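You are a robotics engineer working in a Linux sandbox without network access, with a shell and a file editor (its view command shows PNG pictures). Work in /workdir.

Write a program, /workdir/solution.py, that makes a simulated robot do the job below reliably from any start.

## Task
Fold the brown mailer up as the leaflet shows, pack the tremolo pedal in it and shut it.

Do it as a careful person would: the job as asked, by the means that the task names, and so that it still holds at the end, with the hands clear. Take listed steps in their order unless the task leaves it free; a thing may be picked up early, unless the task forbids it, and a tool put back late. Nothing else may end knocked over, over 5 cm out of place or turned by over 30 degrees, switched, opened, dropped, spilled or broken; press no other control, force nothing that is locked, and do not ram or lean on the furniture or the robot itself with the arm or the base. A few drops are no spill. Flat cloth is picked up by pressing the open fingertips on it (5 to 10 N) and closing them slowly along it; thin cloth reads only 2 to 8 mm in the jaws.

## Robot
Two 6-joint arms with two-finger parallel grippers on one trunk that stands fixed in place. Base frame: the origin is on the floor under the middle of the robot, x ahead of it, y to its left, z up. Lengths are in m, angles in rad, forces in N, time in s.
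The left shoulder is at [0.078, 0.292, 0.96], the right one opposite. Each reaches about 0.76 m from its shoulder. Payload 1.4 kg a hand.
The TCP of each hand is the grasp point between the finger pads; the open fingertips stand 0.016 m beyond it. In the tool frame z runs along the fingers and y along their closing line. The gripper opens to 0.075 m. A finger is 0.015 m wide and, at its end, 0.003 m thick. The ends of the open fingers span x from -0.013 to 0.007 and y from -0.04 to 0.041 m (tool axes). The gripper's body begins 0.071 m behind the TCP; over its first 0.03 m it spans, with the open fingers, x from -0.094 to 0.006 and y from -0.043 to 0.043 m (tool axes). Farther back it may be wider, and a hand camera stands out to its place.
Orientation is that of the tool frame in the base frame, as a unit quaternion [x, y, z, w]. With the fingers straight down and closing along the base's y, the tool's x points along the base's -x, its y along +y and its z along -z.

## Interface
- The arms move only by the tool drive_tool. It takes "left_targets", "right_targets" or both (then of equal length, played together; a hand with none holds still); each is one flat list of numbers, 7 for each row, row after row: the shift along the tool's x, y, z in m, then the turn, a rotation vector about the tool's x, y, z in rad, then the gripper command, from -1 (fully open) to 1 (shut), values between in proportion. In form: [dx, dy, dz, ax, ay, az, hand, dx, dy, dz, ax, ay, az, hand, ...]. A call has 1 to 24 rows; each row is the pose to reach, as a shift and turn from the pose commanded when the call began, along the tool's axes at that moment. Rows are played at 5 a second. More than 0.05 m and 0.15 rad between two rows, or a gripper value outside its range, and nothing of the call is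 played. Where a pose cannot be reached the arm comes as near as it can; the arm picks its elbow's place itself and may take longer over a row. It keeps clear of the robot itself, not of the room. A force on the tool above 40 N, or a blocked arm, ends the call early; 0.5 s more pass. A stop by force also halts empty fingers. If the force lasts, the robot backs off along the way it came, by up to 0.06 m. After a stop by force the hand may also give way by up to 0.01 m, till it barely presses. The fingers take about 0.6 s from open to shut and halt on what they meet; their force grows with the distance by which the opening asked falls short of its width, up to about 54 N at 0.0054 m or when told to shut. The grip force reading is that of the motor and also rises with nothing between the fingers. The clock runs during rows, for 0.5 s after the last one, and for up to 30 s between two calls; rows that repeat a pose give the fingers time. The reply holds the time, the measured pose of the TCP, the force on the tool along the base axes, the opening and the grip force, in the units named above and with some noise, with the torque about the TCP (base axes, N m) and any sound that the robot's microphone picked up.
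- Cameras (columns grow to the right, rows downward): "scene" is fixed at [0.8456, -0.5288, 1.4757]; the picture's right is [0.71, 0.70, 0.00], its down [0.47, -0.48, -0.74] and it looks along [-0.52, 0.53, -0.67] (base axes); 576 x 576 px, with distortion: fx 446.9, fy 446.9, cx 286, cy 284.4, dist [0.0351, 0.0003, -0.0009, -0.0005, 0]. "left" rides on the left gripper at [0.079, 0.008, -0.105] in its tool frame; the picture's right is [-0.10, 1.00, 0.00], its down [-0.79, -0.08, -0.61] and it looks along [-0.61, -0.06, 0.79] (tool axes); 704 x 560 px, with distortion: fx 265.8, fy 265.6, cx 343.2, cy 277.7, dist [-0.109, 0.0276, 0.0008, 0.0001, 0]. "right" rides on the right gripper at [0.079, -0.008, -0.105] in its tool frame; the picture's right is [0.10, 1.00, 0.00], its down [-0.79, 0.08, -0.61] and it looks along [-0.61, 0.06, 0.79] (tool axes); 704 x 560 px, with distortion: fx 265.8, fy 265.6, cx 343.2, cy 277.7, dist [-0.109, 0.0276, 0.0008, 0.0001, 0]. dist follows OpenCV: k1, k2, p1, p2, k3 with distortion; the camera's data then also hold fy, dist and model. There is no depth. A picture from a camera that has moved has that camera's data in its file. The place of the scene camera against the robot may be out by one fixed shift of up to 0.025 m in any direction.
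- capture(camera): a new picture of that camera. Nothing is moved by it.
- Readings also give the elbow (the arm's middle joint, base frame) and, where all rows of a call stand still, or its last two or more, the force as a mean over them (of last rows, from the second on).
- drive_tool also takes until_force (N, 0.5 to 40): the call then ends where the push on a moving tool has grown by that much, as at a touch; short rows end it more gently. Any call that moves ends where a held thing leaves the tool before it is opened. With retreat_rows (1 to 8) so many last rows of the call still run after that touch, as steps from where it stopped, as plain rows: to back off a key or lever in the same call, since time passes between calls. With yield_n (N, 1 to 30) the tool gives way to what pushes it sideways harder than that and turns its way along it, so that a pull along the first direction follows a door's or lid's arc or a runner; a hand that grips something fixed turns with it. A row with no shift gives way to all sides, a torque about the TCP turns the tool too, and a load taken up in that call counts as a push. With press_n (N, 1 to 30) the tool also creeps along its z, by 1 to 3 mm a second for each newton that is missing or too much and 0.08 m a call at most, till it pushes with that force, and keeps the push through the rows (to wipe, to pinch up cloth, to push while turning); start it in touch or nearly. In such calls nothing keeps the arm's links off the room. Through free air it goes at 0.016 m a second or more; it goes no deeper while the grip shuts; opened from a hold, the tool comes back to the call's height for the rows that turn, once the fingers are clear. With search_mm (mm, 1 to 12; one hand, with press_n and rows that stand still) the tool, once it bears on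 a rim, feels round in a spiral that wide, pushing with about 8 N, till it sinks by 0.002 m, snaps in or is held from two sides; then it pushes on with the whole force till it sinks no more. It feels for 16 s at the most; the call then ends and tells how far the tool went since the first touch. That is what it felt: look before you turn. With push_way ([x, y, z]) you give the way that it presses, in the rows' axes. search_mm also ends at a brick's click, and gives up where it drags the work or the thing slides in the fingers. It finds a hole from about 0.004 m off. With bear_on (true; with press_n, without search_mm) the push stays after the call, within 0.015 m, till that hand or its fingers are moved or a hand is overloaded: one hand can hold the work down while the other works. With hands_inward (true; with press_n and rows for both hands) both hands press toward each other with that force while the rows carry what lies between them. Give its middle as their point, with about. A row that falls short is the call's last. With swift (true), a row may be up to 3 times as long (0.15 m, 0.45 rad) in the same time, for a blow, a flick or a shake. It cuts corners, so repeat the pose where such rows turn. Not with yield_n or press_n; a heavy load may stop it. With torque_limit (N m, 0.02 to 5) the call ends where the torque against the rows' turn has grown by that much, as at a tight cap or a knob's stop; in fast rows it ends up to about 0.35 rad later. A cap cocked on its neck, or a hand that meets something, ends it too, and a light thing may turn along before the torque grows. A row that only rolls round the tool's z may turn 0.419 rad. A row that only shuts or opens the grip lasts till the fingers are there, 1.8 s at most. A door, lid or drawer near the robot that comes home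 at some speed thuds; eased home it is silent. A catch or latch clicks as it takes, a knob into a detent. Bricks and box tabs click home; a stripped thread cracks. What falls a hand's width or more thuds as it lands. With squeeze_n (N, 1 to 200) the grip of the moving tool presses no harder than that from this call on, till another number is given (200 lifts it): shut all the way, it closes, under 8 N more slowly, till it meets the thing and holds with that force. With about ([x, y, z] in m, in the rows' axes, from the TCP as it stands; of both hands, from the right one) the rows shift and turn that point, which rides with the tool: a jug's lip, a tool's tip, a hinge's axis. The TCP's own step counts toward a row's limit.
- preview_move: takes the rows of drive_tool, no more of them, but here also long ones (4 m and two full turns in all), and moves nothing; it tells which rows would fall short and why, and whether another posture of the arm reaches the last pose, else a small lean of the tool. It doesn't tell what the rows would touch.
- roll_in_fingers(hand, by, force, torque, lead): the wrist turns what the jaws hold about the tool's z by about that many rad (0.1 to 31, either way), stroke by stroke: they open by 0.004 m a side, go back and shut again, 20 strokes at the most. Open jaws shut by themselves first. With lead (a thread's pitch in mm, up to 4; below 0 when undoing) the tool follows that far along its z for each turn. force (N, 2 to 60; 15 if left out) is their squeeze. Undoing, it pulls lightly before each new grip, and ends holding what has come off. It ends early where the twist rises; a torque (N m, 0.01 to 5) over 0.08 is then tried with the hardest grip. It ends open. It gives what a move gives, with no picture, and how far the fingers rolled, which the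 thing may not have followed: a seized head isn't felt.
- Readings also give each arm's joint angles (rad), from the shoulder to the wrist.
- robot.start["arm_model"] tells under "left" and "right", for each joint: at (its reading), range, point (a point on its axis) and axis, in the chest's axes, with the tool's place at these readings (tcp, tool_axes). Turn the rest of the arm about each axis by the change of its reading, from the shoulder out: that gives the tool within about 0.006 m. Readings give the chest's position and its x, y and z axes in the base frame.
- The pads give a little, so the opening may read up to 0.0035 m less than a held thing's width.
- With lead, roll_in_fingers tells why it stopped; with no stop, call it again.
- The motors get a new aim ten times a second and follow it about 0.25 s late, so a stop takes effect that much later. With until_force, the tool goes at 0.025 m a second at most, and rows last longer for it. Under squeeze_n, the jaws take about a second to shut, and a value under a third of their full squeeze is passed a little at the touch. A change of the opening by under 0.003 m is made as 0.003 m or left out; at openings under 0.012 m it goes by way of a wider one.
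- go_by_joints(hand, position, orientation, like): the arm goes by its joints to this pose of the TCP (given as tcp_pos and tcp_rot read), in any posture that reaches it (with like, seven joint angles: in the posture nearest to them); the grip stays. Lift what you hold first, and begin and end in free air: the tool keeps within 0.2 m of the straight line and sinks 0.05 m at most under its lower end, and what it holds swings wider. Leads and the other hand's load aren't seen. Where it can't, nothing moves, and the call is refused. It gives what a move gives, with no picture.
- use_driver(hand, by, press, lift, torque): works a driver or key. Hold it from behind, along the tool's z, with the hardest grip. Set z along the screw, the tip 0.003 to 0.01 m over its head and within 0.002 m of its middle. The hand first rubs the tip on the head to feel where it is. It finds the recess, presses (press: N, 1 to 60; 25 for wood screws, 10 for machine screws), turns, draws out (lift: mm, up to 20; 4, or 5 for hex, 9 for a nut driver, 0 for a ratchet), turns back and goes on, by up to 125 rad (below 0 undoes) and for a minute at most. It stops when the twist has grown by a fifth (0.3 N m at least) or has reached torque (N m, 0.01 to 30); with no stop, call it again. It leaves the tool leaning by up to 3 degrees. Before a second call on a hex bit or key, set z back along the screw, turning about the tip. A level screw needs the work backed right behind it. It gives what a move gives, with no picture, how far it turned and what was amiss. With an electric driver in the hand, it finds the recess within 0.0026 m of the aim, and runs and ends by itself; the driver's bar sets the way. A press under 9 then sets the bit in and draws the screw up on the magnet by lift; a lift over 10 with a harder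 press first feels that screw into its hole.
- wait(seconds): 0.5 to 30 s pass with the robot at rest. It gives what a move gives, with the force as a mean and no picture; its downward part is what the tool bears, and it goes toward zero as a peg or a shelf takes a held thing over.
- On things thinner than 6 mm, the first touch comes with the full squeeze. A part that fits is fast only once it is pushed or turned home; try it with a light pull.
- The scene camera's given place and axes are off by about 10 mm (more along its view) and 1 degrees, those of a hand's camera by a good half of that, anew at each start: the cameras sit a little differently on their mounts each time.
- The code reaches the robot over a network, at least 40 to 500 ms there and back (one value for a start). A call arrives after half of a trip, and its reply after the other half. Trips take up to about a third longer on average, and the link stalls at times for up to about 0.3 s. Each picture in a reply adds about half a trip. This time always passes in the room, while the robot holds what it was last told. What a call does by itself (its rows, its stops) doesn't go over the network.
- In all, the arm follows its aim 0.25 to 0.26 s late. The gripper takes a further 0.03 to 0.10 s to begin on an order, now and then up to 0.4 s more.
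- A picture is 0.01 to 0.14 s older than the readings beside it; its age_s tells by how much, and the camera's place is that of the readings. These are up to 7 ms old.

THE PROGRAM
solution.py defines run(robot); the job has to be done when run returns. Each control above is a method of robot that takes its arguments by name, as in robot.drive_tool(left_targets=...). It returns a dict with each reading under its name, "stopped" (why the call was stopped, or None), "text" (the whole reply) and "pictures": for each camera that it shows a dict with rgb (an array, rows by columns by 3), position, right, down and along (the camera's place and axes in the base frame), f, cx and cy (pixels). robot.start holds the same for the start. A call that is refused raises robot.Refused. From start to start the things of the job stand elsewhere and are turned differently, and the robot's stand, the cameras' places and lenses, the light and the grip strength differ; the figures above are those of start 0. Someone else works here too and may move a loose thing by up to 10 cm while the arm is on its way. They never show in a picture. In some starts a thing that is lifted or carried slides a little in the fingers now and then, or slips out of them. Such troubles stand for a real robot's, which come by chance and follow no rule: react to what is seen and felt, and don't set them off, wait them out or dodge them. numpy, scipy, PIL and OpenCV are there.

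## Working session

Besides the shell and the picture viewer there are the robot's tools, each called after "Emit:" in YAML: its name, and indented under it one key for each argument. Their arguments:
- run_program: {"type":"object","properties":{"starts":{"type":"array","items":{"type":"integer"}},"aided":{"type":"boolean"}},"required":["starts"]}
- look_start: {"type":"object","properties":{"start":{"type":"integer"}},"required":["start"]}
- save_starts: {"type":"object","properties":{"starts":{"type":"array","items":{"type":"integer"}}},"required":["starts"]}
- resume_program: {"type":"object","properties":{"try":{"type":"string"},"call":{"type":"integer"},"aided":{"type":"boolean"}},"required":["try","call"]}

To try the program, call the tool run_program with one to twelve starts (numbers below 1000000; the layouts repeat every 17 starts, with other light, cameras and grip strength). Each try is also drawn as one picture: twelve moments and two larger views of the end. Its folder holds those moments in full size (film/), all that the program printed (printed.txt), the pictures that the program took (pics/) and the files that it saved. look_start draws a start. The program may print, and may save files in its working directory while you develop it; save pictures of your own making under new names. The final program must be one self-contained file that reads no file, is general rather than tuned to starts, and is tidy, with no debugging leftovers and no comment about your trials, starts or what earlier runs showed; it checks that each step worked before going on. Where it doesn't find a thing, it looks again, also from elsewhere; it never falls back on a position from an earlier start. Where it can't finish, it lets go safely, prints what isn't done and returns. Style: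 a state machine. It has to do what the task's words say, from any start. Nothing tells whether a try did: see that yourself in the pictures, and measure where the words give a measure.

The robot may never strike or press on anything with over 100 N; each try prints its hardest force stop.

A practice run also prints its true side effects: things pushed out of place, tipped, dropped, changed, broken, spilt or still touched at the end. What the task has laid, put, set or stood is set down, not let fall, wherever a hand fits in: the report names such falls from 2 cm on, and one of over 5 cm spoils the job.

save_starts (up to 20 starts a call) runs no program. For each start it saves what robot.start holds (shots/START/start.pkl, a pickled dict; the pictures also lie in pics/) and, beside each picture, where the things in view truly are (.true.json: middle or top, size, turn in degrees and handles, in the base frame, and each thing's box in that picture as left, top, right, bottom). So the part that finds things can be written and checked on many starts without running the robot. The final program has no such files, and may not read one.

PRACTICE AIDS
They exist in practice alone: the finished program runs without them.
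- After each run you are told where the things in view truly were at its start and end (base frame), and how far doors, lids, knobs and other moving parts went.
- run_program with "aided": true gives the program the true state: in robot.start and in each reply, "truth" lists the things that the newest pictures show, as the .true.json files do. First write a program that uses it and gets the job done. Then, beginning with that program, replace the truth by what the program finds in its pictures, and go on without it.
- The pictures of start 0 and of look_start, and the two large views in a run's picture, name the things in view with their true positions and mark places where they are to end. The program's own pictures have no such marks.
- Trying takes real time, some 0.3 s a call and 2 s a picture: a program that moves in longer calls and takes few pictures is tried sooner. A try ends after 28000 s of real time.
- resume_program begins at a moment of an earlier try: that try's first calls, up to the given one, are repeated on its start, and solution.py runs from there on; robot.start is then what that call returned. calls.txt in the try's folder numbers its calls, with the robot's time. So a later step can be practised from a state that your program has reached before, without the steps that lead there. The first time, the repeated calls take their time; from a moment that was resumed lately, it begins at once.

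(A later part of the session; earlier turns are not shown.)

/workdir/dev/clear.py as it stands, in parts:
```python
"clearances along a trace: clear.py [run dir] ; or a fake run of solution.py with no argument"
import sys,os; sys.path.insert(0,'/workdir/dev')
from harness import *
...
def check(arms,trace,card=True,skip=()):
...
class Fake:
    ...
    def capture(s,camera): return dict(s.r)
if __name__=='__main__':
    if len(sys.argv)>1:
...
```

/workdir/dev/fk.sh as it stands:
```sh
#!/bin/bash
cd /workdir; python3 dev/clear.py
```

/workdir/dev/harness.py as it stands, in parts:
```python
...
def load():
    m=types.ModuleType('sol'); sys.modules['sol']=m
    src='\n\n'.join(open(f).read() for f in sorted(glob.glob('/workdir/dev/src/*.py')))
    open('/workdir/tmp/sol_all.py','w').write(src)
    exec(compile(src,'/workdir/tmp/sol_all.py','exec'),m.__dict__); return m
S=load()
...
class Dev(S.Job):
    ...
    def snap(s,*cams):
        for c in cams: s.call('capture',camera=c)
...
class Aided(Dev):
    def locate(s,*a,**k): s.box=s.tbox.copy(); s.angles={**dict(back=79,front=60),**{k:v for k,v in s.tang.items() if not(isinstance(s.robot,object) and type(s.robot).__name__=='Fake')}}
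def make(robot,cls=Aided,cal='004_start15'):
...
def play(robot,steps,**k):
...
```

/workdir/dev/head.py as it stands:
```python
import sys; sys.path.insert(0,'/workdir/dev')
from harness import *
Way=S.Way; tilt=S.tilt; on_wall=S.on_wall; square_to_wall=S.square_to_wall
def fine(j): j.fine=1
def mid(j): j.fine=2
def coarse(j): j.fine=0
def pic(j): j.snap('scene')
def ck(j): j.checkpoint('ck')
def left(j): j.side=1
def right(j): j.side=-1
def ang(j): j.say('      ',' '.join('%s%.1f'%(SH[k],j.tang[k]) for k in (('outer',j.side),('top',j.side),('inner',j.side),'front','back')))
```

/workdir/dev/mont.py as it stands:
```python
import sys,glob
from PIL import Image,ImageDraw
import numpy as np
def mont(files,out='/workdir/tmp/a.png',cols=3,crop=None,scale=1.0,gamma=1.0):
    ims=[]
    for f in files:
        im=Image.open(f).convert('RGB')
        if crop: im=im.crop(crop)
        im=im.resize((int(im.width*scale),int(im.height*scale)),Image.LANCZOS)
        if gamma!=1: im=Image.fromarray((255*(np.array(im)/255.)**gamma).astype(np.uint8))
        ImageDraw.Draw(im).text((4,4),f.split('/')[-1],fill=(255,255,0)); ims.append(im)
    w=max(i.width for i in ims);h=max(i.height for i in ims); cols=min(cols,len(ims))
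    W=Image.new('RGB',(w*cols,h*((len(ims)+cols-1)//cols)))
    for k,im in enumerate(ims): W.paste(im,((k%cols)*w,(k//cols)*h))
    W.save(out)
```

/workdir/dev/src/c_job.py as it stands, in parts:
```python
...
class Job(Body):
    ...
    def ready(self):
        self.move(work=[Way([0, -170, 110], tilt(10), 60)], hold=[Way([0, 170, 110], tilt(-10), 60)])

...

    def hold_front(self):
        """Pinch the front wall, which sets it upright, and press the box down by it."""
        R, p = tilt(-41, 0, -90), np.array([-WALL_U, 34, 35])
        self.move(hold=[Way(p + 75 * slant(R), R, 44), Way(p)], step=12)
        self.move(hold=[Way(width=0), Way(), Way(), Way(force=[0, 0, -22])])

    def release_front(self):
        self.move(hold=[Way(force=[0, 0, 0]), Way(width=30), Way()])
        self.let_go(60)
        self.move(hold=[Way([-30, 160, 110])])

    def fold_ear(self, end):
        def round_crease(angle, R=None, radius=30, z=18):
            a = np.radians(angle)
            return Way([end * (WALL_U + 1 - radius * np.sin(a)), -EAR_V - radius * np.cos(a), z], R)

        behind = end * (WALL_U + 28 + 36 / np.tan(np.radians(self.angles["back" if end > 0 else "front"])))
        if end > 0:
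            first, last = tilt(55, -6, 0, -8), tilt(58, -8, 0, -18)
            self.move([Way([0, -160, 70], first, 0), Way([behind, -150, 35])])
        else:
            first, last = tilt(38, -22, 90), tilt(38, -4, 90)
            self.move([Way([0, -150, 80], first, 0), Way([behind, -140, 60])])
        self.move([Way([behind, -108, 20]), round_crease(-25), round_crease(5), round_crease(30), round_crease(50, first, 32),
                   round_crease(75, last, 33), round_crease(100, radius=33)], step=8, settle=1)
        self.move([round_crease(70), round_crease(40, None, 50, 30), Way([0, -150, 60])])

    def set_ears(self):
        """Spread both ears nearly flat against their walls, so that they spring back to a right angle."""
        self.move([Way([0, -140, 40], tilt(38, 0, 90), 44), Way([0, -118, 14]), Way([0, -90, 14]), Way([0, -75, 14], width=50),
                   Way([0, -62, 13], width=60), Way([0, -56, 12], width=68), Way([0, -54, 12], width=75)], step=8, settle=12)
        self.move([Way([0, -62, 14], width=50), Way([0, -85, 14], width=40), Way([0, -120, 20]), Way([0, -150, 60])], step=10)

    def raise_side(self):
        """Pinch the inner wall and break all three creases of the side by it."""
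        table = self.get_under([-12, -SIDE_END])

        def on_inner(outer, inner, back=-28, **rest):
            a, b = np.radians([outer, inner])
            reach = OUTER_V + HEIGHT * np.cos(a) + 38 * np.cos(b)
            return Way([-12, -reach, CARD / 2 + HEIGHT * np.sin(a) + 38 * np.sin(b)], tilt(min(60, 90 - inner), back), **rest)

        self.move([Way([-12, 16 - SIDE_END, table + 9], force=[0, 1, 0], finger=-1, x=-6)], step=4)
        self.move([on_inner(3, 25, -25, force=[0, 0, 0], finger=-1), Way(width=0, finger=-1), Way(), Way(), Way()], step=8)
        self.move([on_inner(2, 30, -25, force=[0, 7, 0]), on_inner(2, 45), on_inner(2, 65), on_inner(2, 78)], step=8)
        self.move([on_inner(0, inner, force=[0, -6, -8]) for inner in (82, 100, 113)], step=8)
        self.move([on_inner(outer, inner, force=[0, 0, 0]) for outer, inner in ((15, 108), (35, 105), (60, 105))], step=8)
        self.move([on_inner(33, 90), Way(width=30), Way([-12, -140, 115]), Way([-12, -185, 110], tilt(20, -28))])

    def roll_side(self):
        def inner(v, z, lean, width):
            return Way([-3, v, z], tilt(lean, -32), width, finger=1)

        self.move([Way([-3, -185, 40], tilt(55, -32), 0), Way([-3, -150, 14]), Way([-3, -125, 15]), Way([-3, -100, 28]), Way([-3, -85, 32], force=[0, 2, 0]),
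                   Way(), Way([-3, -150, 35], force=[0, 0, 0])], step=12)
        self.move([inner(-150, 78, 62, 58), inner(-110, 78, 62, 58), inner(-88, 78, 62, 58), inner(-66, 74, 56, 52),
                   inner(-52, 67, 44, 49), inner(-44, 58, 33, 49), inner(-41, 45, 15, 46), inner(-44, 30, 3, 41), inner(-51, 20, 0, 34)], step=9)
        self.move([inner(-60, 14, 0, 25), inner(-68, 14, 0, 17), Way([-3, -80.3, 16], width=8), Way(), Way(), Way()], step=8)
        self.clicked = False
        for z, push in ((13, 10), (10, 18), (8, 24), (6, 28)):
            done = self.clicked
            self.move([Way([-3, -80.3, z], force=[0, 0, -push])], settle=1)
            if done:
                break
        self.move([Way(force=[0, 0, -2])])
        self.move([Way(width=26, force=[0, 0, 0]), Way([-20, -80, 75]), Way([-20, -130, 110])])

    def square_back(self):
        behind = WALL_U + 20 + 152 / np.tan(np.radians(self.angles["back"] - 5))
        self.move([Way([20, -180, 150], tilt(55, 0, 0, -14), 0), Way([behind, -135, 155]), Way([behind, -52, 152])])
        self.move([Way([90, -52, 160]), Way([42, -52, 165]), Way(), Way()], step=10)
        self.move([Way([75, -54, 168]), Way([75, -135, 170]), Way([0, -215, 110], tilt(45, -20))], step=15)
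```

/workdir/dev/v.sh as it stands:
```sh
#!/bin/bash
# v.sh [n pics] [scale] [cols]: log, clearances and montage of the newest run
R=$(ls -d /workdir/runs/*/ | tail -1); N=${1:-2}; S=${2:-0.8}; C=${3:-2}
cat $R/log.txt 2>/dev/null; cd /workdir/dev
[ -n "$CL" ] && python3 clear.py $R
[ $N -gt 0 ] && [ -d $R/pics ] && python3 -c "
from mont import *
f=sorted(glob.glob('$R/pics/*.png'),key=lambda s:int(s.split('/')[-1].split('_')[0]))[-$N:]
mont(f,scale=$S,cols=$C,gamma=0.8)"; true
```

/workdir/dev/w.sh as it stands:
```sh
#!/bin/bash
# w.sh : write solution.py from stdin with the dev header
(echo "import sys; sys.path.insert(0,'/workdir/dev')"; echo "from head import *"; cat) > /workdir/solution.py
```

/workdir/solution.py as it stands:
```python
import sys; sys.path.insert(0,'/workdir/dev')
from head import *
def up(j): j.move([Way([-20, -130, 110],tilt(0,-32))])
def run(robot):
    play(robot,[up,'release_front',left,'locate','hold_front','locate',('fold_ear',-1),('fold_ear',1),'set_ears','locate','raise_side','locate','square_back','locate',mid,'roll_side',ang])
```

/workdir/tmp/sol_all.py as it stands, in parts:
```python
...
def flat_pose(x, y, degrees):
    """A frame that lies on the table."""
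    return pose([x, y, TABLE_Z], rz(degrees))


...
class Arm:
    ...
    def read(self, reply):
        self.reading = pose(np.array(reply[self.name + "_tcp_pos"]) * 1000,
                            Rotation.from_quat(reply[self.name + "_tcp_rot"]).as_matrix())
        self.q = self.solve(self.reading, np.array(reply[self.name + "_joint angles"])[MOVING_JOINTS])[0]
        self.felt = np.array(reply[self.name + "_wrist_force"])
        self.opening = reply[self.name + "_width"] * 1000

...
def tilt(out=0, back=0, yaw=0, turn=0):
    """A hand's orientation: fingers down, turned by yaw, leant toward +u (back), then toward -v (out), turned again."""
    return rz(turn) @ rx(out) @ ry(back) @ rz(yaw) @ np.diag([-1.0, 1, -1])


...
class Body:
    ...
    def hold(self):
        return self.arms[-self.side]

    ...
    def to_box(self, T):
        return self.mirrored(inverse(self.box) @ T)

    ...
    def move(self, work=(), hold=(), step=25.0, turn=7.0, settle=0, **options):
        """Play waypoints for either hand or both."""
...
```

View /workdir/tmp/a.png

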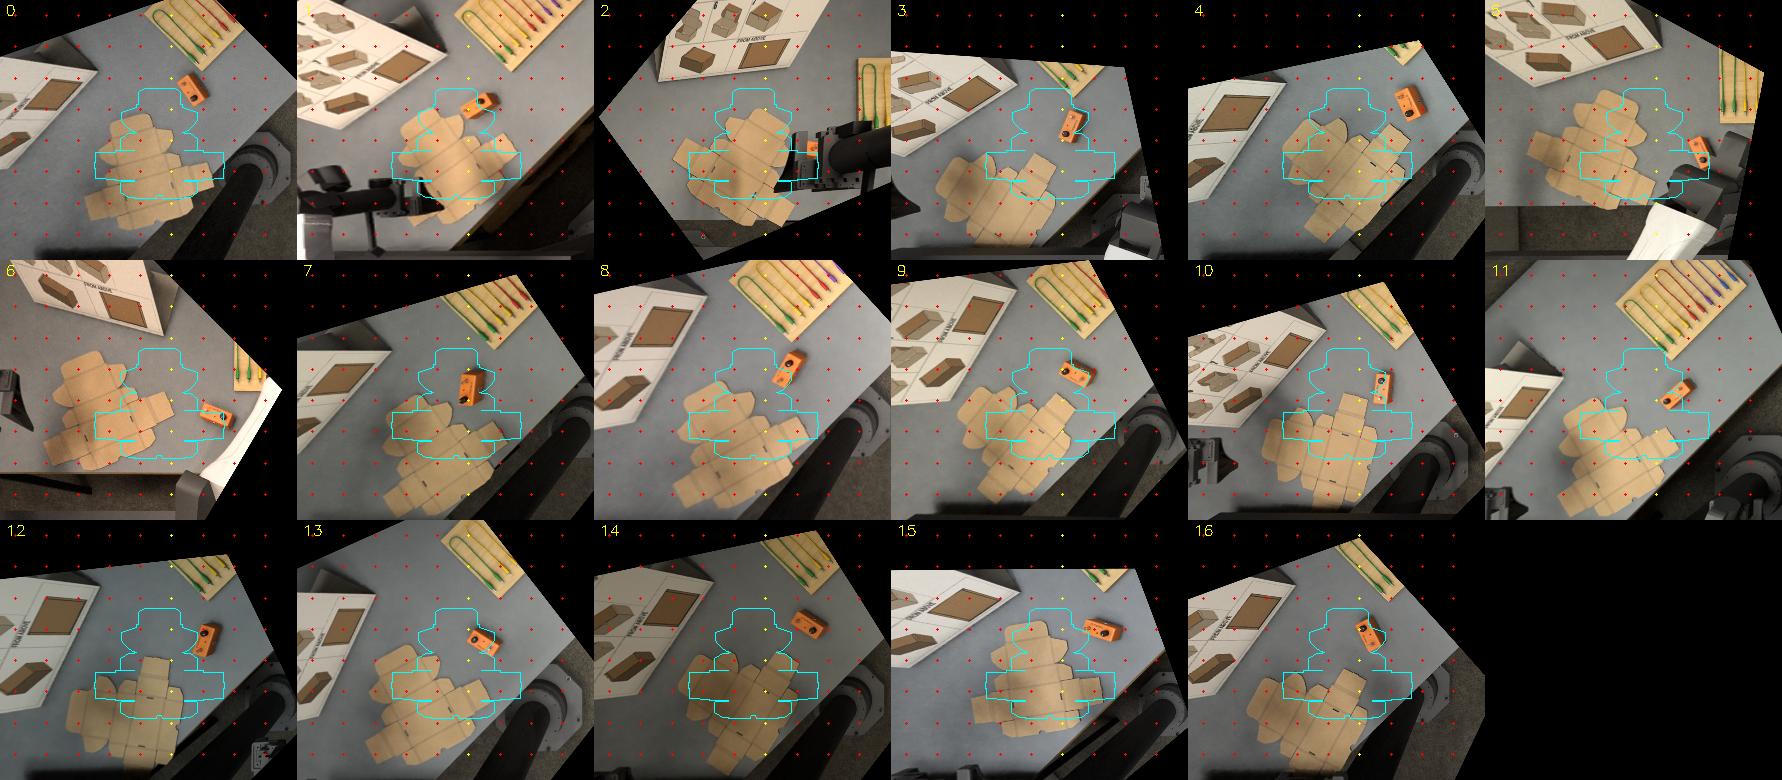

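```bash
cd /workdir; cat > dev/poses.py <<'E'
"worst margins of step lists at several box poses"
import sys,io,contextlib,re; sys.path.insert(0,'/workdir/dev')
from clear import *
os.chdir('/workdir/tmp')
def trial(box,side,steps,ang={}):
    j=make(Fake()); j.verbose=False; j.tbox=S.flat_pose(*box); j.side=side; j.locate(); j.angles.update(ang); j.ready(); j.trace=[]
    for st in steps:
        n,*a=st if isinstance(st,tuple) else (st,)
        n(j) if callable(n) else getattr(j,n)(*a)
    f=io.StringIO()
    with contextlib.redirect_stdout(f): check(j.arms,j.trace,card=False)
    w={}
    for l in f.getvalue().split('\n'):
        if l:
            _,tag,r=l.split(' ',2)
            for it in r.split('; '):
                k,v=it.rsplit(' ',1); k=tag[:7]+':'+k.replace('cmd ',''); w[k]=min(w.get(k,99),int(v))
    print(box,side,'; '.join('%s %d'%kv for kv in w.items()))
SIDE=['hold_front',('fold_ear',-1),('fold_ear',1),'set_ears','raise_side','square_back','roll_side','release_front']
if __name__=='__main__':
    for b in ((400,80,8),(410,70,4),(420,60,0)): trial(b,-1,SIDE,dict(back=68))
    for b in ((410,0,0),(410,20,0),(420,40,0),(430,20,-5)): trial(b,1,SIDE,dict(back=84))
E
time python3 dev/poses.py
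```

```text
(400, 80, 8) -1 
(410, 70, 4) -1 
(420, 60, 0) -1 
(410, 0, 0) 1 
(410, 20, 0) 1 fold_ea:l.plate leaflet -6; fold_ea:l.m5 leaflet -15
(420, 40, 0) 1 fold_ea:l.m5 leaflet -38; fold_ea:l.f11 leaflet -6; fold_ea:l.plate leaflet -25
(430, 20, -5) 1 fold_ea:l.m5 leaflet -41; fold_ea:l.f11 leaflet -4; fold_ea:l.plate leaflet -25; fold_ea:l.m6 leaflet -5
real	1m22.743s
user	1m21.223s
sys	0m1.651s
```

```bash
cd /workdir; python3 - <<'E'
s=open('dev/src/c_job.py').read()
s=s.replace('''    def release_front(self):''','''    def drag_box(self, target):
        """Slide the box by its pinched front wall."""
        held = self.to_box(self.hold.row.goal)
        self.move(hold=[Way(force=[0, 0, -2])])
        self.box = target
        self.move(hold=[Way(held[:3, 3], held[:3, :3])], step=10, turn=3)

    def release_front(self):''')
s=s.replace("Way([behind, -150, 35])])","Way([behind - 8, -140, 30])])")
open('dev/src/c_job.py','w').write(s)
E
dev/w.sh <<'E'
def up(j): j.move([Way([-20, -170, 110],tilt(0,-32))])
def run(robot):
    play(robot,[right,'hold_front',up,('drag_box',S.flat_pose(412,12,0)),'release_front',left,'locate','hold_front','locate',('fold_ear',-1),('fold_ear',1),'set_ears','locate','raise_side','locate','square_back','locate',mid,'roll_side',ang])
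E
dev/fk.sh; sed -i "s/right,'hold_front',up/up/" solution.py
```

```text
17 fold_ear l elbow 1; l j3 1; l.cam body 10; cmd l j3 1
18 fold_ear l j3 1; l elbow 1; l.cam body 11; cmd l j3 -0
32 get_under cmd l.cam body 7
33 raise_side cmd l.cam body 8
49 roll_side l elbow 12
```

Emit:
resume_program:
  try: "069_start15"
  call: 91
  aided: true

```text
start 15: the program ran to its end; ended at 380 s after 54 calls; force stops 0; side effects: pedal box front is still touched; picture: runs/070_start15/film.png
truly, at the start (base frame, m): brown mailer middle [0.38, 0.055, 0.741], turned -80.0 degrees; tremolo pedal middle [0.605, -0.161, 0.756], turned 73.0 degrees; brown mailer inside top [0.384, 0.055, 0.743], turned -80.0 degrees; brown mailer left front ear middle [0.29, 0.141, 0.741], turned to -0.0 degrees (shut 90.0, open 0.0); brown mailer left outer wall middle [0.361, 0.166, 0.741], turned to -0.0 degrees (shut 90.0, open 0.0); brown mailer front wall middle [0.306, 0.042, 0.741], turned to 0.0 degrees (shut 90.0, open 0.0); brown mailer right front ear middle [0.324, -0.056, 0.741], turned to -0.0 degrees (shut 90.0, open 0.0); brown mailer left wall top middle [0.355, 0.198, 0.741], turned to -0.0 degrees (shut 90.0, open 0.0); brown mailer right inner wall middle [0.41, -0.119, 0.741], turned to -0.0 degrees (shut 90.0, open 0.0); brown mailer right wall top middle [0.404, -0.088, 0.741], turned to -0.0 degrees (shut 90.0, open 0.0); brown mailer right outer wall middle [0.399, -0.056, 0.741], turned to -0.0 degrees (shut 90.0, open 0.0); brown mailer left inner wall middle [0.35, 0.229, 0.741], turned to -0.0 degrees (shut 90.0, open 0.0); brown mailer left back ear middle [0.436, 0.166, 0.741], turned to 0.0 degrees (shut 90.0, open 0.0); brown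 mailer back wall middle [0.454, 0.068, 0.741], turned to -0.0 degrees (shut 90.0, open 0.0); brown mailer right back ear middle [0.469, -0.031, 0.741], turned to 0.0 degrees (shut 90.0, open 0.0); brown mailer left lid wing middle [0.511, 0.172, 0.741], turned to 0.0 degrees (shut 90.0, open 0.0)
truly, at the end (base frame, m): brown mailer middle [0.419, 0.003, 0.742], turned -93.0 degrees; tremolo pedal middle [0.605, -0.161, 0.756], turned 73.0 degrees; brown mailer inside top [0.423, 0.002, 0.743], turned -93.0 degrees; brown mailer right front ear middle [0.388, -0.076, 0.769], turned to 89.4 degrees (shut 90.0, open 0.0); brown mailer front wall middle [0.372, 0.005, 0.77], turned to 89.5 degrees (shut 90.0, open 0.0); brown mailer right inner wall middle [0.415, -0.074, 0.772], turned to 95.3 degrees (shut 90.0, open 0.0); brown mailer right wall top middle [0.415, -0.078, 0.8], turned to 84.0 degrees (shut 90.0, open 0.0); brown mailer right outer wall middle [0.415, -0.081, 0.771], turned to 89.5 degrees (shut 90.0, open 0.0); brown mailer left lid wing middle [0.452, 0.076, 0.845], turned to 82.4 degrees (shut 90.0, open 0.0); brown mailer right back ear middle [0.442, -0.079, 0.77], turned to 89.4 degrees (shut 90.0, open 0.0); brown mailer left front ear middle [0.393, 0.094, 0.769], turned to 58.0 degrees (shut 90.0, open 0.0); brown mailer back wall middle [0.466, 0.0, 0.771], turned to 88.4 degrees (shut 90.0, open 0.0); brown mailer left back ear middle [0.455, 0.094, 0.769], turned to 50.9 degrees (shut 90.0, open 0.0); brown mailer lid middle [0.469, 0.0, 0.844], turned to -1.8 degrees (shut 90.0, open 0.0); brown mailer right lid wing middle [0.465, -0.093, 0.844], turned to -1.0 degrees (shut 90.0, open 0.0); brown mailer left outer wall middle [0.424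, 0.115, 0.742], turned to 0.0 degrees (shut 90.0, open 0.0)
truly, parts that move: brown mailer left front ear turns from 90 (shut) to 0 (open) degrees: -0 at the start, -14.7 to 116.3 on the way, 58 at the end; brown mailer left outer wall turns from 90 (shut) to 0 (open) degrees: -0 at the start, -0 to 0.8 on the way, 0 at the end; brown mailer front wall turns from 90 (shut) to 0 (open) degrees: 0 at the start, 0 to 92.2 on the way, 89.5 at the end; brown mailer right front ear turns from 90 (shut) to 0 (open) degrees: -0 at the start, -0 to 91.8 on the way, 89.4 at the end; brown mailer left wall top turns from 90 (shut) to 0 (open) degrees: -0 at the start, -0.1 to 0.1 on the way, 0.1 at the end; brown mailer right inner wall turns from 90 (shut) to 0 (open) degrees: -0 at the start, -0.2 to 103.3 on the way, 95.3 at the end; brown mailer right wall top turns from 90 (shut) to 0 (open) degrees: -0 at the start, -0.2 to 98.1 on the way, 84 at the end; brown mailer right outer wall turns from 90 (shut) to 0 (open) degrees: -0 at the start, -0 to 90.3 on the way, 89.5 at the end
```

```bash
cd /workdir; dev/v.sh 0
```

```text
92 up: R[-20,-171,111] F[1,0,0] w26 
93 drag_box: g52 L[-47,33,36] F[0,2,2] w3 
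94 drag_box: g52 L[-47,35,36] F[-1,3,3] w3 box[1,3,1,0,1] 
== drag_box call 95 t=258 lfe-15 F90 rfe89 ri95 rt84 ro90 lbe-15 B88 rbe89 lw25
96 release_fr: L[-46,34,37] F[-1,0,0] w30 lbe-15
97 let_go: L[-47,77,93] F[1,-1,0] w30 
98 release_fr: L[-29,160,111] F[0,0,0] w30 
== release_front call 99 t=264 lfe-15 F90 rfe89 ri95 rt84 ro90 lbe-15 B88 rbe89 lw25
== locate call 100 t=265 lfe-15 F90 rfe89 ri95 rt84 ro90 lbe-15 B88 rbe89 lw25
101 hold_front: R[-49,35,35] F[-1,0,0] w44 
102 hold_front: g53 R[-50,38,30] F[-1,2,24] w3 
== hold_front call 103 t=274 lfe-15 F90 rfe89 ri95 rt84 ro90 lbe-15 B89 rbe89 lw25
== locate call 104 t=276 lfe-15 F90 rfe89 ri95 rt84 ro90 lbe-15 B89 rbe89 lw25
105 fold_ear: L[-75,-139,60] F[1,0,0] w0 
106 fold_ear: L[-19,-79,16] F[-2,-3,0] w0 lfe116
107 fold_ear: L[0,-150,58] F[1,0,-1] w0 lfe58
== fold_ear[-1] call 108 t=285 lfe58 F90 rfe89 ri95 rt84 ro90 lbe-15 B89 rbe89 lw25
109 fold_ear: L[68,-138,30] F[-1,0,0] w0 
110 fold_ear: L[14,-76,18] F[-1,-1,0] w0 lbe102 B89
111 fold_ear: L[1,-152,59] F[1,0,0] w0 lbe51
== fold_ear[1] call 112 t=297 lfe58 F90 rfe89 ri95 rt84 ro90 lbe51 B89 rbe89 lw25
114 set_ears: g2 L[13,-72,12] F[3,-19,8] w75 box[11,-20,-11,0,0] B91 lw53
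115 set_ears: L[-1,-150,57] F[0,0,-1] w40 box[5,-16,-6,1,1] F91 lw31
== set_ears call 116 t=311 lfe58 F91 rfe89 ri95 rt84 ro90 lbe51 B91 rbe89 lw31
== locate call 117 t=312 lfe58 F91 rfe89 ri95 rt84 ro90 lbe51 B91 rbe89 lw31
118 get_under: L[-11,-209,8] F[1,0,0] w40 L9
119 get_under: L[-12,-209,1] F[0,0,9] w40 
120 get_under: L[-16,-196,15] F[0,0,1] w40 
121 raise_side: L[-14,-186,11] F[1,-1,-2] w40 
122 raise_side: L[-12,-175,21] F[-1,0,1] w0 box[0,2,1,0,1] 
123 raise_side: L[-12,-126,46] F[-2,0,-1] w0 box[0,2,1,0,1] 
124 raise_side: L[-27,-154,39] F[-6,-6,10] w0 box[0,2,1,0,0] F90 B84 lw79
125 raise_side: L[-14,-106,89] F[-1,-2,0] w0 box[0,2,1,0,1] B88 lw76 L5
126 raise_side: L[-12,-185,110] F[0,1,0] w30 box[0,3,1,0,1] lw41 L8
== raise_side call 127 t=339 lfe58 F90 rfe89 ri95 rt84 ro90 lbe51 B89 rbe89 lw41 L8
== locate call 128 t=340 lfe58 F90 rfe89 ri95 rt84 ro90 lbe51 B89 rbe89 lw41 L8
129 square_bac: L[82,-52,152] F[2,1,-2] w0 T-1
130 square_bac: L[41,-52,164] F[1,0,0] w0 B90
131 square_bac: L[-1,-213,113] F[1,1,-1] w0 
== square_back call 132 t=352 lfe58 F90 rfe89 ri95 rt84 ro90 lbe51 B90 rbe89 lw40 L8
== locate call 133 t=353 lfe58 F90 rfe89 ri95 rt84 ro90 lbe51 B90 rbe89 lw40 L8
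135 roll_side: L[-2,-150,34] F[0,1,-2] w0 
137 roll_side: L[1,-48,24] F[-3,0,3] w34 lfe93 B87 lw157 L-4
138 roll_side: L[-3,-82,15] F[-1,0,-1] w8 lfe88 lw142
139 roll_side: L[-9,-83,8] F[2,1,5] w8 lfe84 lw138
140 roll_side: L[-10,-84,4] F[2,0,17] w8 
141 roll_side: L[-14,-85,-1] F[-3,-1,26] w8 lw139
142 roll_side: L[-15,-86,-3] F[2,0,27] w8 F89 lw137
143 roll_side: L[-7,-83,5] F[-3,-2,8] w8 lw139
144 roll_side: L[-19,-130,109] F[1,0,-1] w26 lfe58 B88 lw82 L-2
== roll_side call 145 t=380 lfe58 F90 rfe89 ri95 rt84 ro90 lbe51 B88 rbe89 lw82
       lo0.0 lt0.1 li-0.1 F89.5 B88.4
```

```bash
cd /workdir; python3 - <<'E'
s=open('dev/src/c_job.py').read()
s=s.replace('''    def fold_ear(self, end):''','''    def flatten_wing(self):
        """Push the wing that served to lift the lid back out of the hand's way."""
        self.move([Way([-5, -150, 110], tilt(55, 0, 0, -14), 0), Way([-5, -106, 110]), Way([40, -108, 110]), Way([66, -100, 110]), Way(), Way(),
                   Way([30, -112, 110]), Way([0, -160, 100])], step=12)

    def fold_ear(self, end):''')
open('dev/src/c_job.py','w').write(s)
E
dev/w.sh <<'E'
def run(robot):
    play(robot,['flatten_wing','locate',('fold_ear',-1),('fold_ear',1),'set_ears','locate','raise_side','locate','square_back','locate',mid,'roll_side',ang])
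E
```

```text
(no output)
```

Emit:
resume_program:
  try: "070_start15"
  call: 104
  aided: true

```text
start 15: the program ran to its end; ended at 396 s after 45 calls; force stops 0; side effects: pedal box front is still touched; picture: runs/071_start15/film.png
truly, at the start (base frame, m): brown mailer middle [0.38, 0.055, 0.741], turned -80.0 degrees; tremolo pedal middle [0.605, -0.161, 0.756], turned 73.0 degrees; brown mailer inside top [0.384, 0.055, 0.743], turned -80.0 degrees; brown mailer left front ear middle [0.29, 0.141, 0.741], turned to -0.0 degrees (shut 90.0, open 0.0); brown mailer left outer wall middle [0.361, 0.166, 0.741], turned to -0.0 degrees (shut 90.0, open 0.0); brown mailer front wall middle [0.306, 0.042, 0.741], turned to 0.0 degrees (shut 90.0, open 0.0); brown mailer right front ear middle [0.324, -0.056, 0.741], turned to -0.0 degrees (shut 90.0, open 0.0); brown mailer left wall top middle [0.355, 0.198, 0.741], turned to -0.0 degrees (shut 90.0, open 0.0); brown mailer right inner wall middle [0.41, -0.119, 0.741], turned to -0.0 degrees (shut 90.0, open 0.0); brown mailer right wall top middle [0.404, -0.088, 0.741], turned to -0.0 degrees (shut 90.0, open 0.0); brown mailer right outer wall middle [0.399, -0.056, 0.741], turned to -0.0 degrees (shut 90.0, open 0.0); brown mailer left inner wall middle [0.35, 0.229, 0.741], turned to -0.0 degrees (shut 90.0, open 0.0); brown mailer left back ear middle [0.436, 0.166, 0.741], turned to 0.0 degrees (shut 90.0, open 0.0); brown mailer back wall middle [0.454, 0.068, 0.741], turned to -0.0 degrees (shut 90.0, open 0.0); brown mailer right back ear middle [0.469, -0.031, 0.741], turned to 0.0 degrees (shut 90.0, open 0.0); brown mailer left lid wing middle [0.511, 0.172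, 0.741], turned to 0.0 degrees (shut 90.0, open 0.0)
truly, at the end (base frame, m): brown mailer middle [0.415, 0.012, 0.742], turned -90.0 degrees; tremolo pedal middle [0.605, -0.161, 0.756], turned 73.0 degrees; brown mailer inside top [0.419, 0.012, 0.743], turned -90.0 degrees; brown mailer front wall middle [0.369, 0.013, 0.77], turned to 89.9 degrees (shut 90.0, open 0.0); brown mailer right inner wall middle [0.415, -0.064, 0.772], turned to 95.2 degrees (shut 90.0, open 0.0); brown mailer right wall top middle [0.415, -0.068, 0.8], turned to 84.1 degrees (shut 90.0, open 0.0); brown mailer right outer wall middle [0.415, -0.071, 0.771], turned to 89.5 degrees (shut 90.0, open 0.0); brown mailer right back ear middle [0.441, -0.068, 0.769], turned to 89.4 degrees (shut 90.0, open 0.0); brown mailer left lid wing middle [0.463, 0.105, 0.844], turned to -3.5 degrees (shut 90.0, open 0.0); brown mailer left wall top middle [0.416, 0.093, 0.8], turned to 86.1 degrees (shut 90.0, open 0.0); brown mailer back wall middle [0.461, 0.012, 0.771], turned to 90.5 degrees (shut 90.0, open 0.0); brown mailer left front ear middle [0.389, 0.093, 0.769], turned to 89.4 degrees (shut 90.0, open 0.0); brown mailer left outer wall middle [0.416, 0.096, 0.771], turned to 89.5 degrees (shut 90.0, open 0.0); brown mailer left inner wall middle [0.416, 0.089, 0.772], turned to 93.2 degrees (shut 90.0, open 0.0); brown mailer right lid wing middle [0.46, -0.081, 0.844], turned to -1.0 degrees (shut 90.0, open 0.0); brown mailer lid middle [0.461, 0.012, 0.845], turned to -0.0 degrees (shut 90.0, open 0.0)
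truly, parts that move: brown mailer left front ear turns from 90 (shut) to 0 (open) degrees: -0 at the start, -14.7 to 164.3 on the way, 89.4 at the end; brown mailer left outer wall turns from 90 (shut) to 0 (open) degrees: -0 at the start, -0 to 90.5 on the way, 89.5 at the end; brown mailer front wall turns from 90 (shut) to 0 (open) degrees: 0 at the start, 0 to 91.1 on the way, 89.9 at the end; brown mailer right front ear turns from 90 (shut) to 0 (open) degrees: -0 at the start, -0 to 89.4 on the way, 89.4 at the end; brown mailer left wall top turns from 90 (shut) to 0 (open) degrees: -0 at the start, -0 to 98.9 on the way, 86.1 at the end; brown mailer right inner wall turns from 90 (shut) to 0 (open) degrees: -0 at the start, -0 to 95.2 on the way, 95.2 at the end; brown mailer right wall top turns from 90 (shut) to 0 (open) degrees: -0 at the start, -0 to 84.1 on the way, 84.1 at the end; brown mailer right outer wall turns from 90 (shut) to 0 (open) degrees: -0 at the start, -0 to 89.5 on the way, 89.5 at the end
```

```bash
cd /workdir; dev/v.sh 0
```

```text
106 flatten_wi: L[1,-160,99] F[2,-1,0] w0 lw-4 L-2
== flatten_wing call 107 t=285 lfe-15 F90 rfe89 ri95 rt84 ro90 lbe-15 B88 rbe89 lw-4
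== locate call 108 t=286 lfe-15 F90 rfe89 ri95 rt84 ro90 lbe-15 B88 rbe89 lw-4
109 fold_ear: L[-75,-140,60] F[1,0,0] w0 
110 fold_ear: L[-18,-78,17] F[-1,-2,1] w0 lfe115
111 fold_ear: L[0,-151,57] F[0,0,1] w0 lfe58
== fold_ear[-1] call 112 t=299 lfe58 F90 rfe89 ri95 rt84 ro90 lbe-15 B88 rbe89 lw-4
113 fold_ear: L[67,-140,32] F[-1,1,0] w0 
114 fold_ear: L[14,-75,18] F[0,-2,1] w0 lbe103 B89
115 fold_ear: L[2,-150,58] F[0,0,-1] w0 lbe51
== fold_ear[1] call 116 t=310 lfe58 F90 rfe89 ri95 rt84 ro90 lbe51 B89 rbe89 lw-4
118 set_ears: L[3,-70,11] F[2,-12,10] w74 lfe164 F88 lbe168 B80 lw-10
119 set_ears: L[-1,-150,59] F[1,1,0] w40 lfe93 lbe94 B88 lw-4
== set_ears call 120 t=324 lfe93 F89 rfe89 ri95 rt84 ro90 lbe94 B88 rbe89 lw-4
== locate call 121 t=326 lfe93 F89 rfe89 ri95 rt84 ro90 lbe94 B88 rbe89 lw-4
122 get_under: L[-11,-210,8] F[0,0,1] w40 F89
123 get_under: L[-13,-209,-1] F[-1,0,10] w40 
124 get_under: L[-13,-198,11] F[0,0,1] w40 lo5 lt3 li2
125 raise_side: L[-13,-191,7] F[0,-3,-1] w40 
126 raise_side: g52 L[-11,-173,22] F[-1,2,0] w2 lo7 lt10 li12
127 raise_side: g52 L[-15,-147,40] F[-1,-7,1] w2 lo6 F91 lt64 li8
128 raise_side: g52 L[-17,-135,32] F[0,1,3] w2 lo0 lt76 li37
129 raise_side: g51 L[-16,-103,86] F[-2,0,-4] w2 lo62 lt31 li12
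130 raise_side: L[-12,-185,109] F[0,0,0] w30 lt38 li15
== raise_side call 131 t=353 lfe93 lo62 F90 rfe89 lt38 ri95 rt84 ro90 li15 lbe94 B89 rbe89 lw-4
== locate call 132 t=354 lfe93 lo62 F90 rfe89 lt38 ri95 rt84 ro90 li15 lbe94 B89 rbe89 lw-4
133 square_bac: L[83,-50,153] F[1,0,1] w0 
134 square_bac: L[44,-52,164] F[2,0,0] w0 box[0,0,1,2,2] B91 L3
135 square_bac: L[0,-213,111] F[0,0,0] w0 box[0,0,1,1,2] L1
== square_back call 136 t=366 lfe93 lo62 F91 rfe89 lt38 ri95 rt84 ro90 li15 lbe94 B91 rbe89 lw-4
== locate call 137 t=367 lfe93 lo62 F91 rfe89 lt38 ri95 rt84 ro90 li15 lbe94 B91 rbe89 lw-4
139 roll_side: L[-2,-149,36] F[0,0,-1] w0 lo40 lt37
141 roll_side: L[1,-50,23] F[0,-1,2] w34 lo90 lt99 li48
142 roll_side: g36 L[3,-82,20] F[0,-1,6] w9 lfe90 F90 lt71 li109 lbe90
143 roll_side: g36 L[1,-82,18] F[-5,-2,26] w9 
144 roll_side: g36 L[-4,-85,11] F[-6,-2,29] w9 lt73 li107
   !! heard: click
145 roll_side: g7 L[-8,-83,2] F[2,1,16] w9 lt87 li93
146 roll_side: g8 L[-10,-83,-1] F[0,0,25] w9 
147 roll_side: g7 L[-2,-81,6] F[0,0,3] w9 
148 roll_side: L[-18,-130,109] F[1,2,-1] w26 lo90 lt86
== roll_side call 149 t=396 lfe89 lo90 F90 rfe89 lt86 ri95 rt84 ro90 li93 lbe89 B90 rbe89 lw-4
       lo89.5 lt86.1 li93.2 F89.9 B90.5
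```

```bash
cd /workdir; python3 -c "
import json
d=json.load(open('shots/15/pics/000_scene.true.json'))
for t in d['things']:
    if 'pedal' in t['name'] or 'inside' in t['name']: print(t)"; dev/w.sh <<'E'
def look(j):
    j.side=-1; c=j.tpedal['centre']; box=j.box; j.box=S.flat_pose(c[0]*1000,c[1]*1000,0)
    j.move([Way([-40,0,110],tilt(0,-20),75)]); j.snap('right')
    j.move([Way([-20,0,55],tilt(0,-20),75)]); j.snap('right')
    j.move([Way([0,-30,60],tilt(0,-10,70),75)]); j.snap('right','scene')
    j.move([Way([0,-30,110])]); j.box=box
def away(j): j.move([Way([-20,-190,120])])
def run(robot):
    play(robot,[away,'release_front','locate',look,ck])
E
```

```text
{'name': 'tremolo pedal', 'centre': [0.605, -0.161, 0.756], 'size': [0.094, 0.044, 0.033], 'yaw': 73.0, 'tilt': 0, 'foot_top_z': [0.74, 0.773], 'box': [350, 396, 429, 483]}
{'name': 'brown mailer inside', 'top': [0.384, 0.055, 0.743], 'size': [0.122, 0.066], 'yaw': -80.0}
```

Emit:
resume_program:
  try: "071_start15"
  call: 149
  aided: true

```text
start 15: the program ran to its end; ended at 416 s after 15 calls; force stops 0; side effects: none; picture: runs/072_start15/film.png
truly, at the start (base frame, m): brown mailer middle [0.38, 0.055, 0.741], turned -80.0 degrees; tremolo pedal middle [0.605, -0.161, 0.756], turned 73.0 degrees; brown mailer inside top [0.384, 0.055, 0.743], turned -80.0 degrees; brown mailer left front ear middle [0.29, 0.141, 0.741], turned to -0.0 degrees (shut 90.0, open 0.0); brown mailer left outer wall middle [0.361, 0.166, 0.741], turned to -0.0 degrees (shut 90.0, open 0.0); brown mailer front wall middle [0.306, 0.042, 0.741], turned to 0.0 degrees (shut 90.0, open 0.0); brown mailer right front ear middle [0.324, -0.056, 0.741], turned to -0.0 degrees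 (shut 90.0, open 0.0); brown mailer left wall top middle [0.355, 0.198, 0.741], turned to -0.0 degrees (shut 90.0, open 0.0); brown mailer right inner wall middle [0.41, -0.119, 0.741], turned to -0.0 degrees (shut 90.0, open 0.0); brown mailer right wall top middle [0.404, -0.088, 0.741], turned to -0.0 degrees (shut 90.0, open 0.0); brown mailer right outer wall middle [0.399, -0.056, 0.741], turned to -0.0 degrees (shut 90.0, open 0.0); brown mailer left inner wall middle [0.35, 0.229, 0.741], turned to -0.0 degrees (shut 90.0, open 0.0); brown mailer left back ear middle [0.436, 0.166, 0.741], turned to 0.0 degrees (shut 90.0, open 0.0); brown mailer back wall middle [0.454, 0.068, 0.741], turned to -0.0 degrees (shut 90.0, open 0.0); brown mailer right back ear middle [0.469, -0.031, 0.741], turned to 0.0 degrees (shut 90.0, open 0.0); brown mailer left lid wing middle [0.511, 0.172, 0.741], turned to 0.0 degrees (shut 90.0, open 0.0)
truly, at the end (base frame, m): brown mailer middle [0.415, 0.012, 0.741], turned -90.0 degrees; tremolo pedal middle [0.539, -0.212, 0.756], turned 75.0 degrees; brown mailer inside top [0.419, 0.012, 0.743], turned -90.0 degrees; tremolo footswitch middle [0.544, -0.184, 0.778], slid to -0.0 (shut 0.0, open 0.003); tremolo rate knob middle [0.532, -0.237, 0.777], turned to 140.0 degrees (shut 0.0, open 270.0); brown mailer left lid wing middle [0.463, 0.105, 0.844], turned to -3.5 degrees (shut 90.0, open 0.0); brown mailer left wall top middle [0.416, 0.093, 0.8], turned to 86.1 degrees (shut 90.0, open 0.0); brown mailer left outer wall middle [0.416, 0.096, 0.771], turned to 89.5 degrees (shut 90.0, open 0.0); brown mailer left front ear middle [0.389, 0.093, 0.769], turned to 89.4 degrees (shut 90.0, open 0.0); brown mailer left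 inner wall middle [0.416, 0.089, 0.772], turned to 93.2 degrees (shut 90.0, open 0.0); brown mailer left back ear middle [0.442, 0.092, 0.769], turned to 89.4 degrees (shut 90.0, open 0.0); brown mailer right lid wing middle [0.461, -0.081, 0.844], turned to -1.0 degrees (shut 90.0, open 0.0); brown mailer lid middle [0.461, 0.012, 0.844], turned to -0.0 degrees (shut 90.0, open 0.0); brown mailer tuck flap middle [0.46, 0.012, 0.915], turned to -0.0 degrees (shut 90.0, open 0.0); brown mailer right back ear middle [0.441, -0.068, 0.769], turned to 89.4 degrees (shut 90.0, open 0.0); brown mailer front wall middle [0.369, 0.013, 0.77], turned to 89.9 degrees (shut 90.0, open 0.0)
truly, parts that move: brown mailer left front ear turns from 90 (shut) to 0 (open) degrees: -0 at the start, -14.7 to 164.3 on the way, 89.4 at the end; brown mailer left outer wall turns from 90 (shut) to 0 (open) degrees: -0 at the start, -0 to 90.5 on the way, 89.5 at the end; brown mailer front wall turns from 90 (shut) to 0 (open) degrees: 0 at the start, 0 to 91.1 on the way, 89.9 at the end; brown mailer right front ear turns from 90 (shut) to 0 (open) degrees: -0 at the start, -0 to 89.4 on the way, 89.4 at the end; brown mailer left wall top turns from 90 (shut) to 0 (open) degrees: -0 at the start, -0 to 98.9 on the way, 86.1 at the end; brown mailer right inner wall turns from 90 (shut) to 0 (open) degrees: -0 at the start, -0 to 95.2 on the way, 95.2 at the end; brown mailer right wall top turns from 90 (shut) to 0 (open) degrees: -0 at the start, -0 to 84.1 on the way, 84.1 at the end; brown mailer right outer wall turns from 90 (shut) to 0 (open) degrees: -0 at the start, -0 to 89.5 on the way, 89.5 at the end
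```

```bash
cd /workdir; dev/v.sh 4 0.95 2
```

```text
150 away: L[-21,-190,118] F[1,0,0] w26 L0
151 release_fr: R[-47,34,35] F[0,0,0] w30 
152 let_go: R[-48,75,94] F[1,0,-2] w30 
153 release_fr: R[-29,162,109] F[0,-1,-1] w30 
== release_front call 154 t=404 lfe89 lo90 F90 rfe89 lt86 ri95 rt84 ro90 li93 lbe89 B90 rbe89 lw-4
== locate call 155 t=405 lfe89 lo90 F90 rfe89 lt86 ri95 rt84 ro90 li93 lbe89 B90 rbe89 lw-4
156 look: R[-40,-2,111] F[-4,0,-1] w75 box[-190,173,0,0,0] 
158 look: R[-22,-1,56] F[0,-1,0] w75 box[-190,173,0,0,0] 
160 look: R[-11,-33,58] F[4,1,0] w75 box[-190,173,0,0,0] 
163 look: R[-17,-36,103] F[-2,-1,-1] w75 box[-190,173,0,0,0] 
== ck call 164 t=416 lfe89 lo90 F90 rfe89 lt86 ri95 rt84 ro90 li93 lbe89 B90 rbe89 lw-4
```

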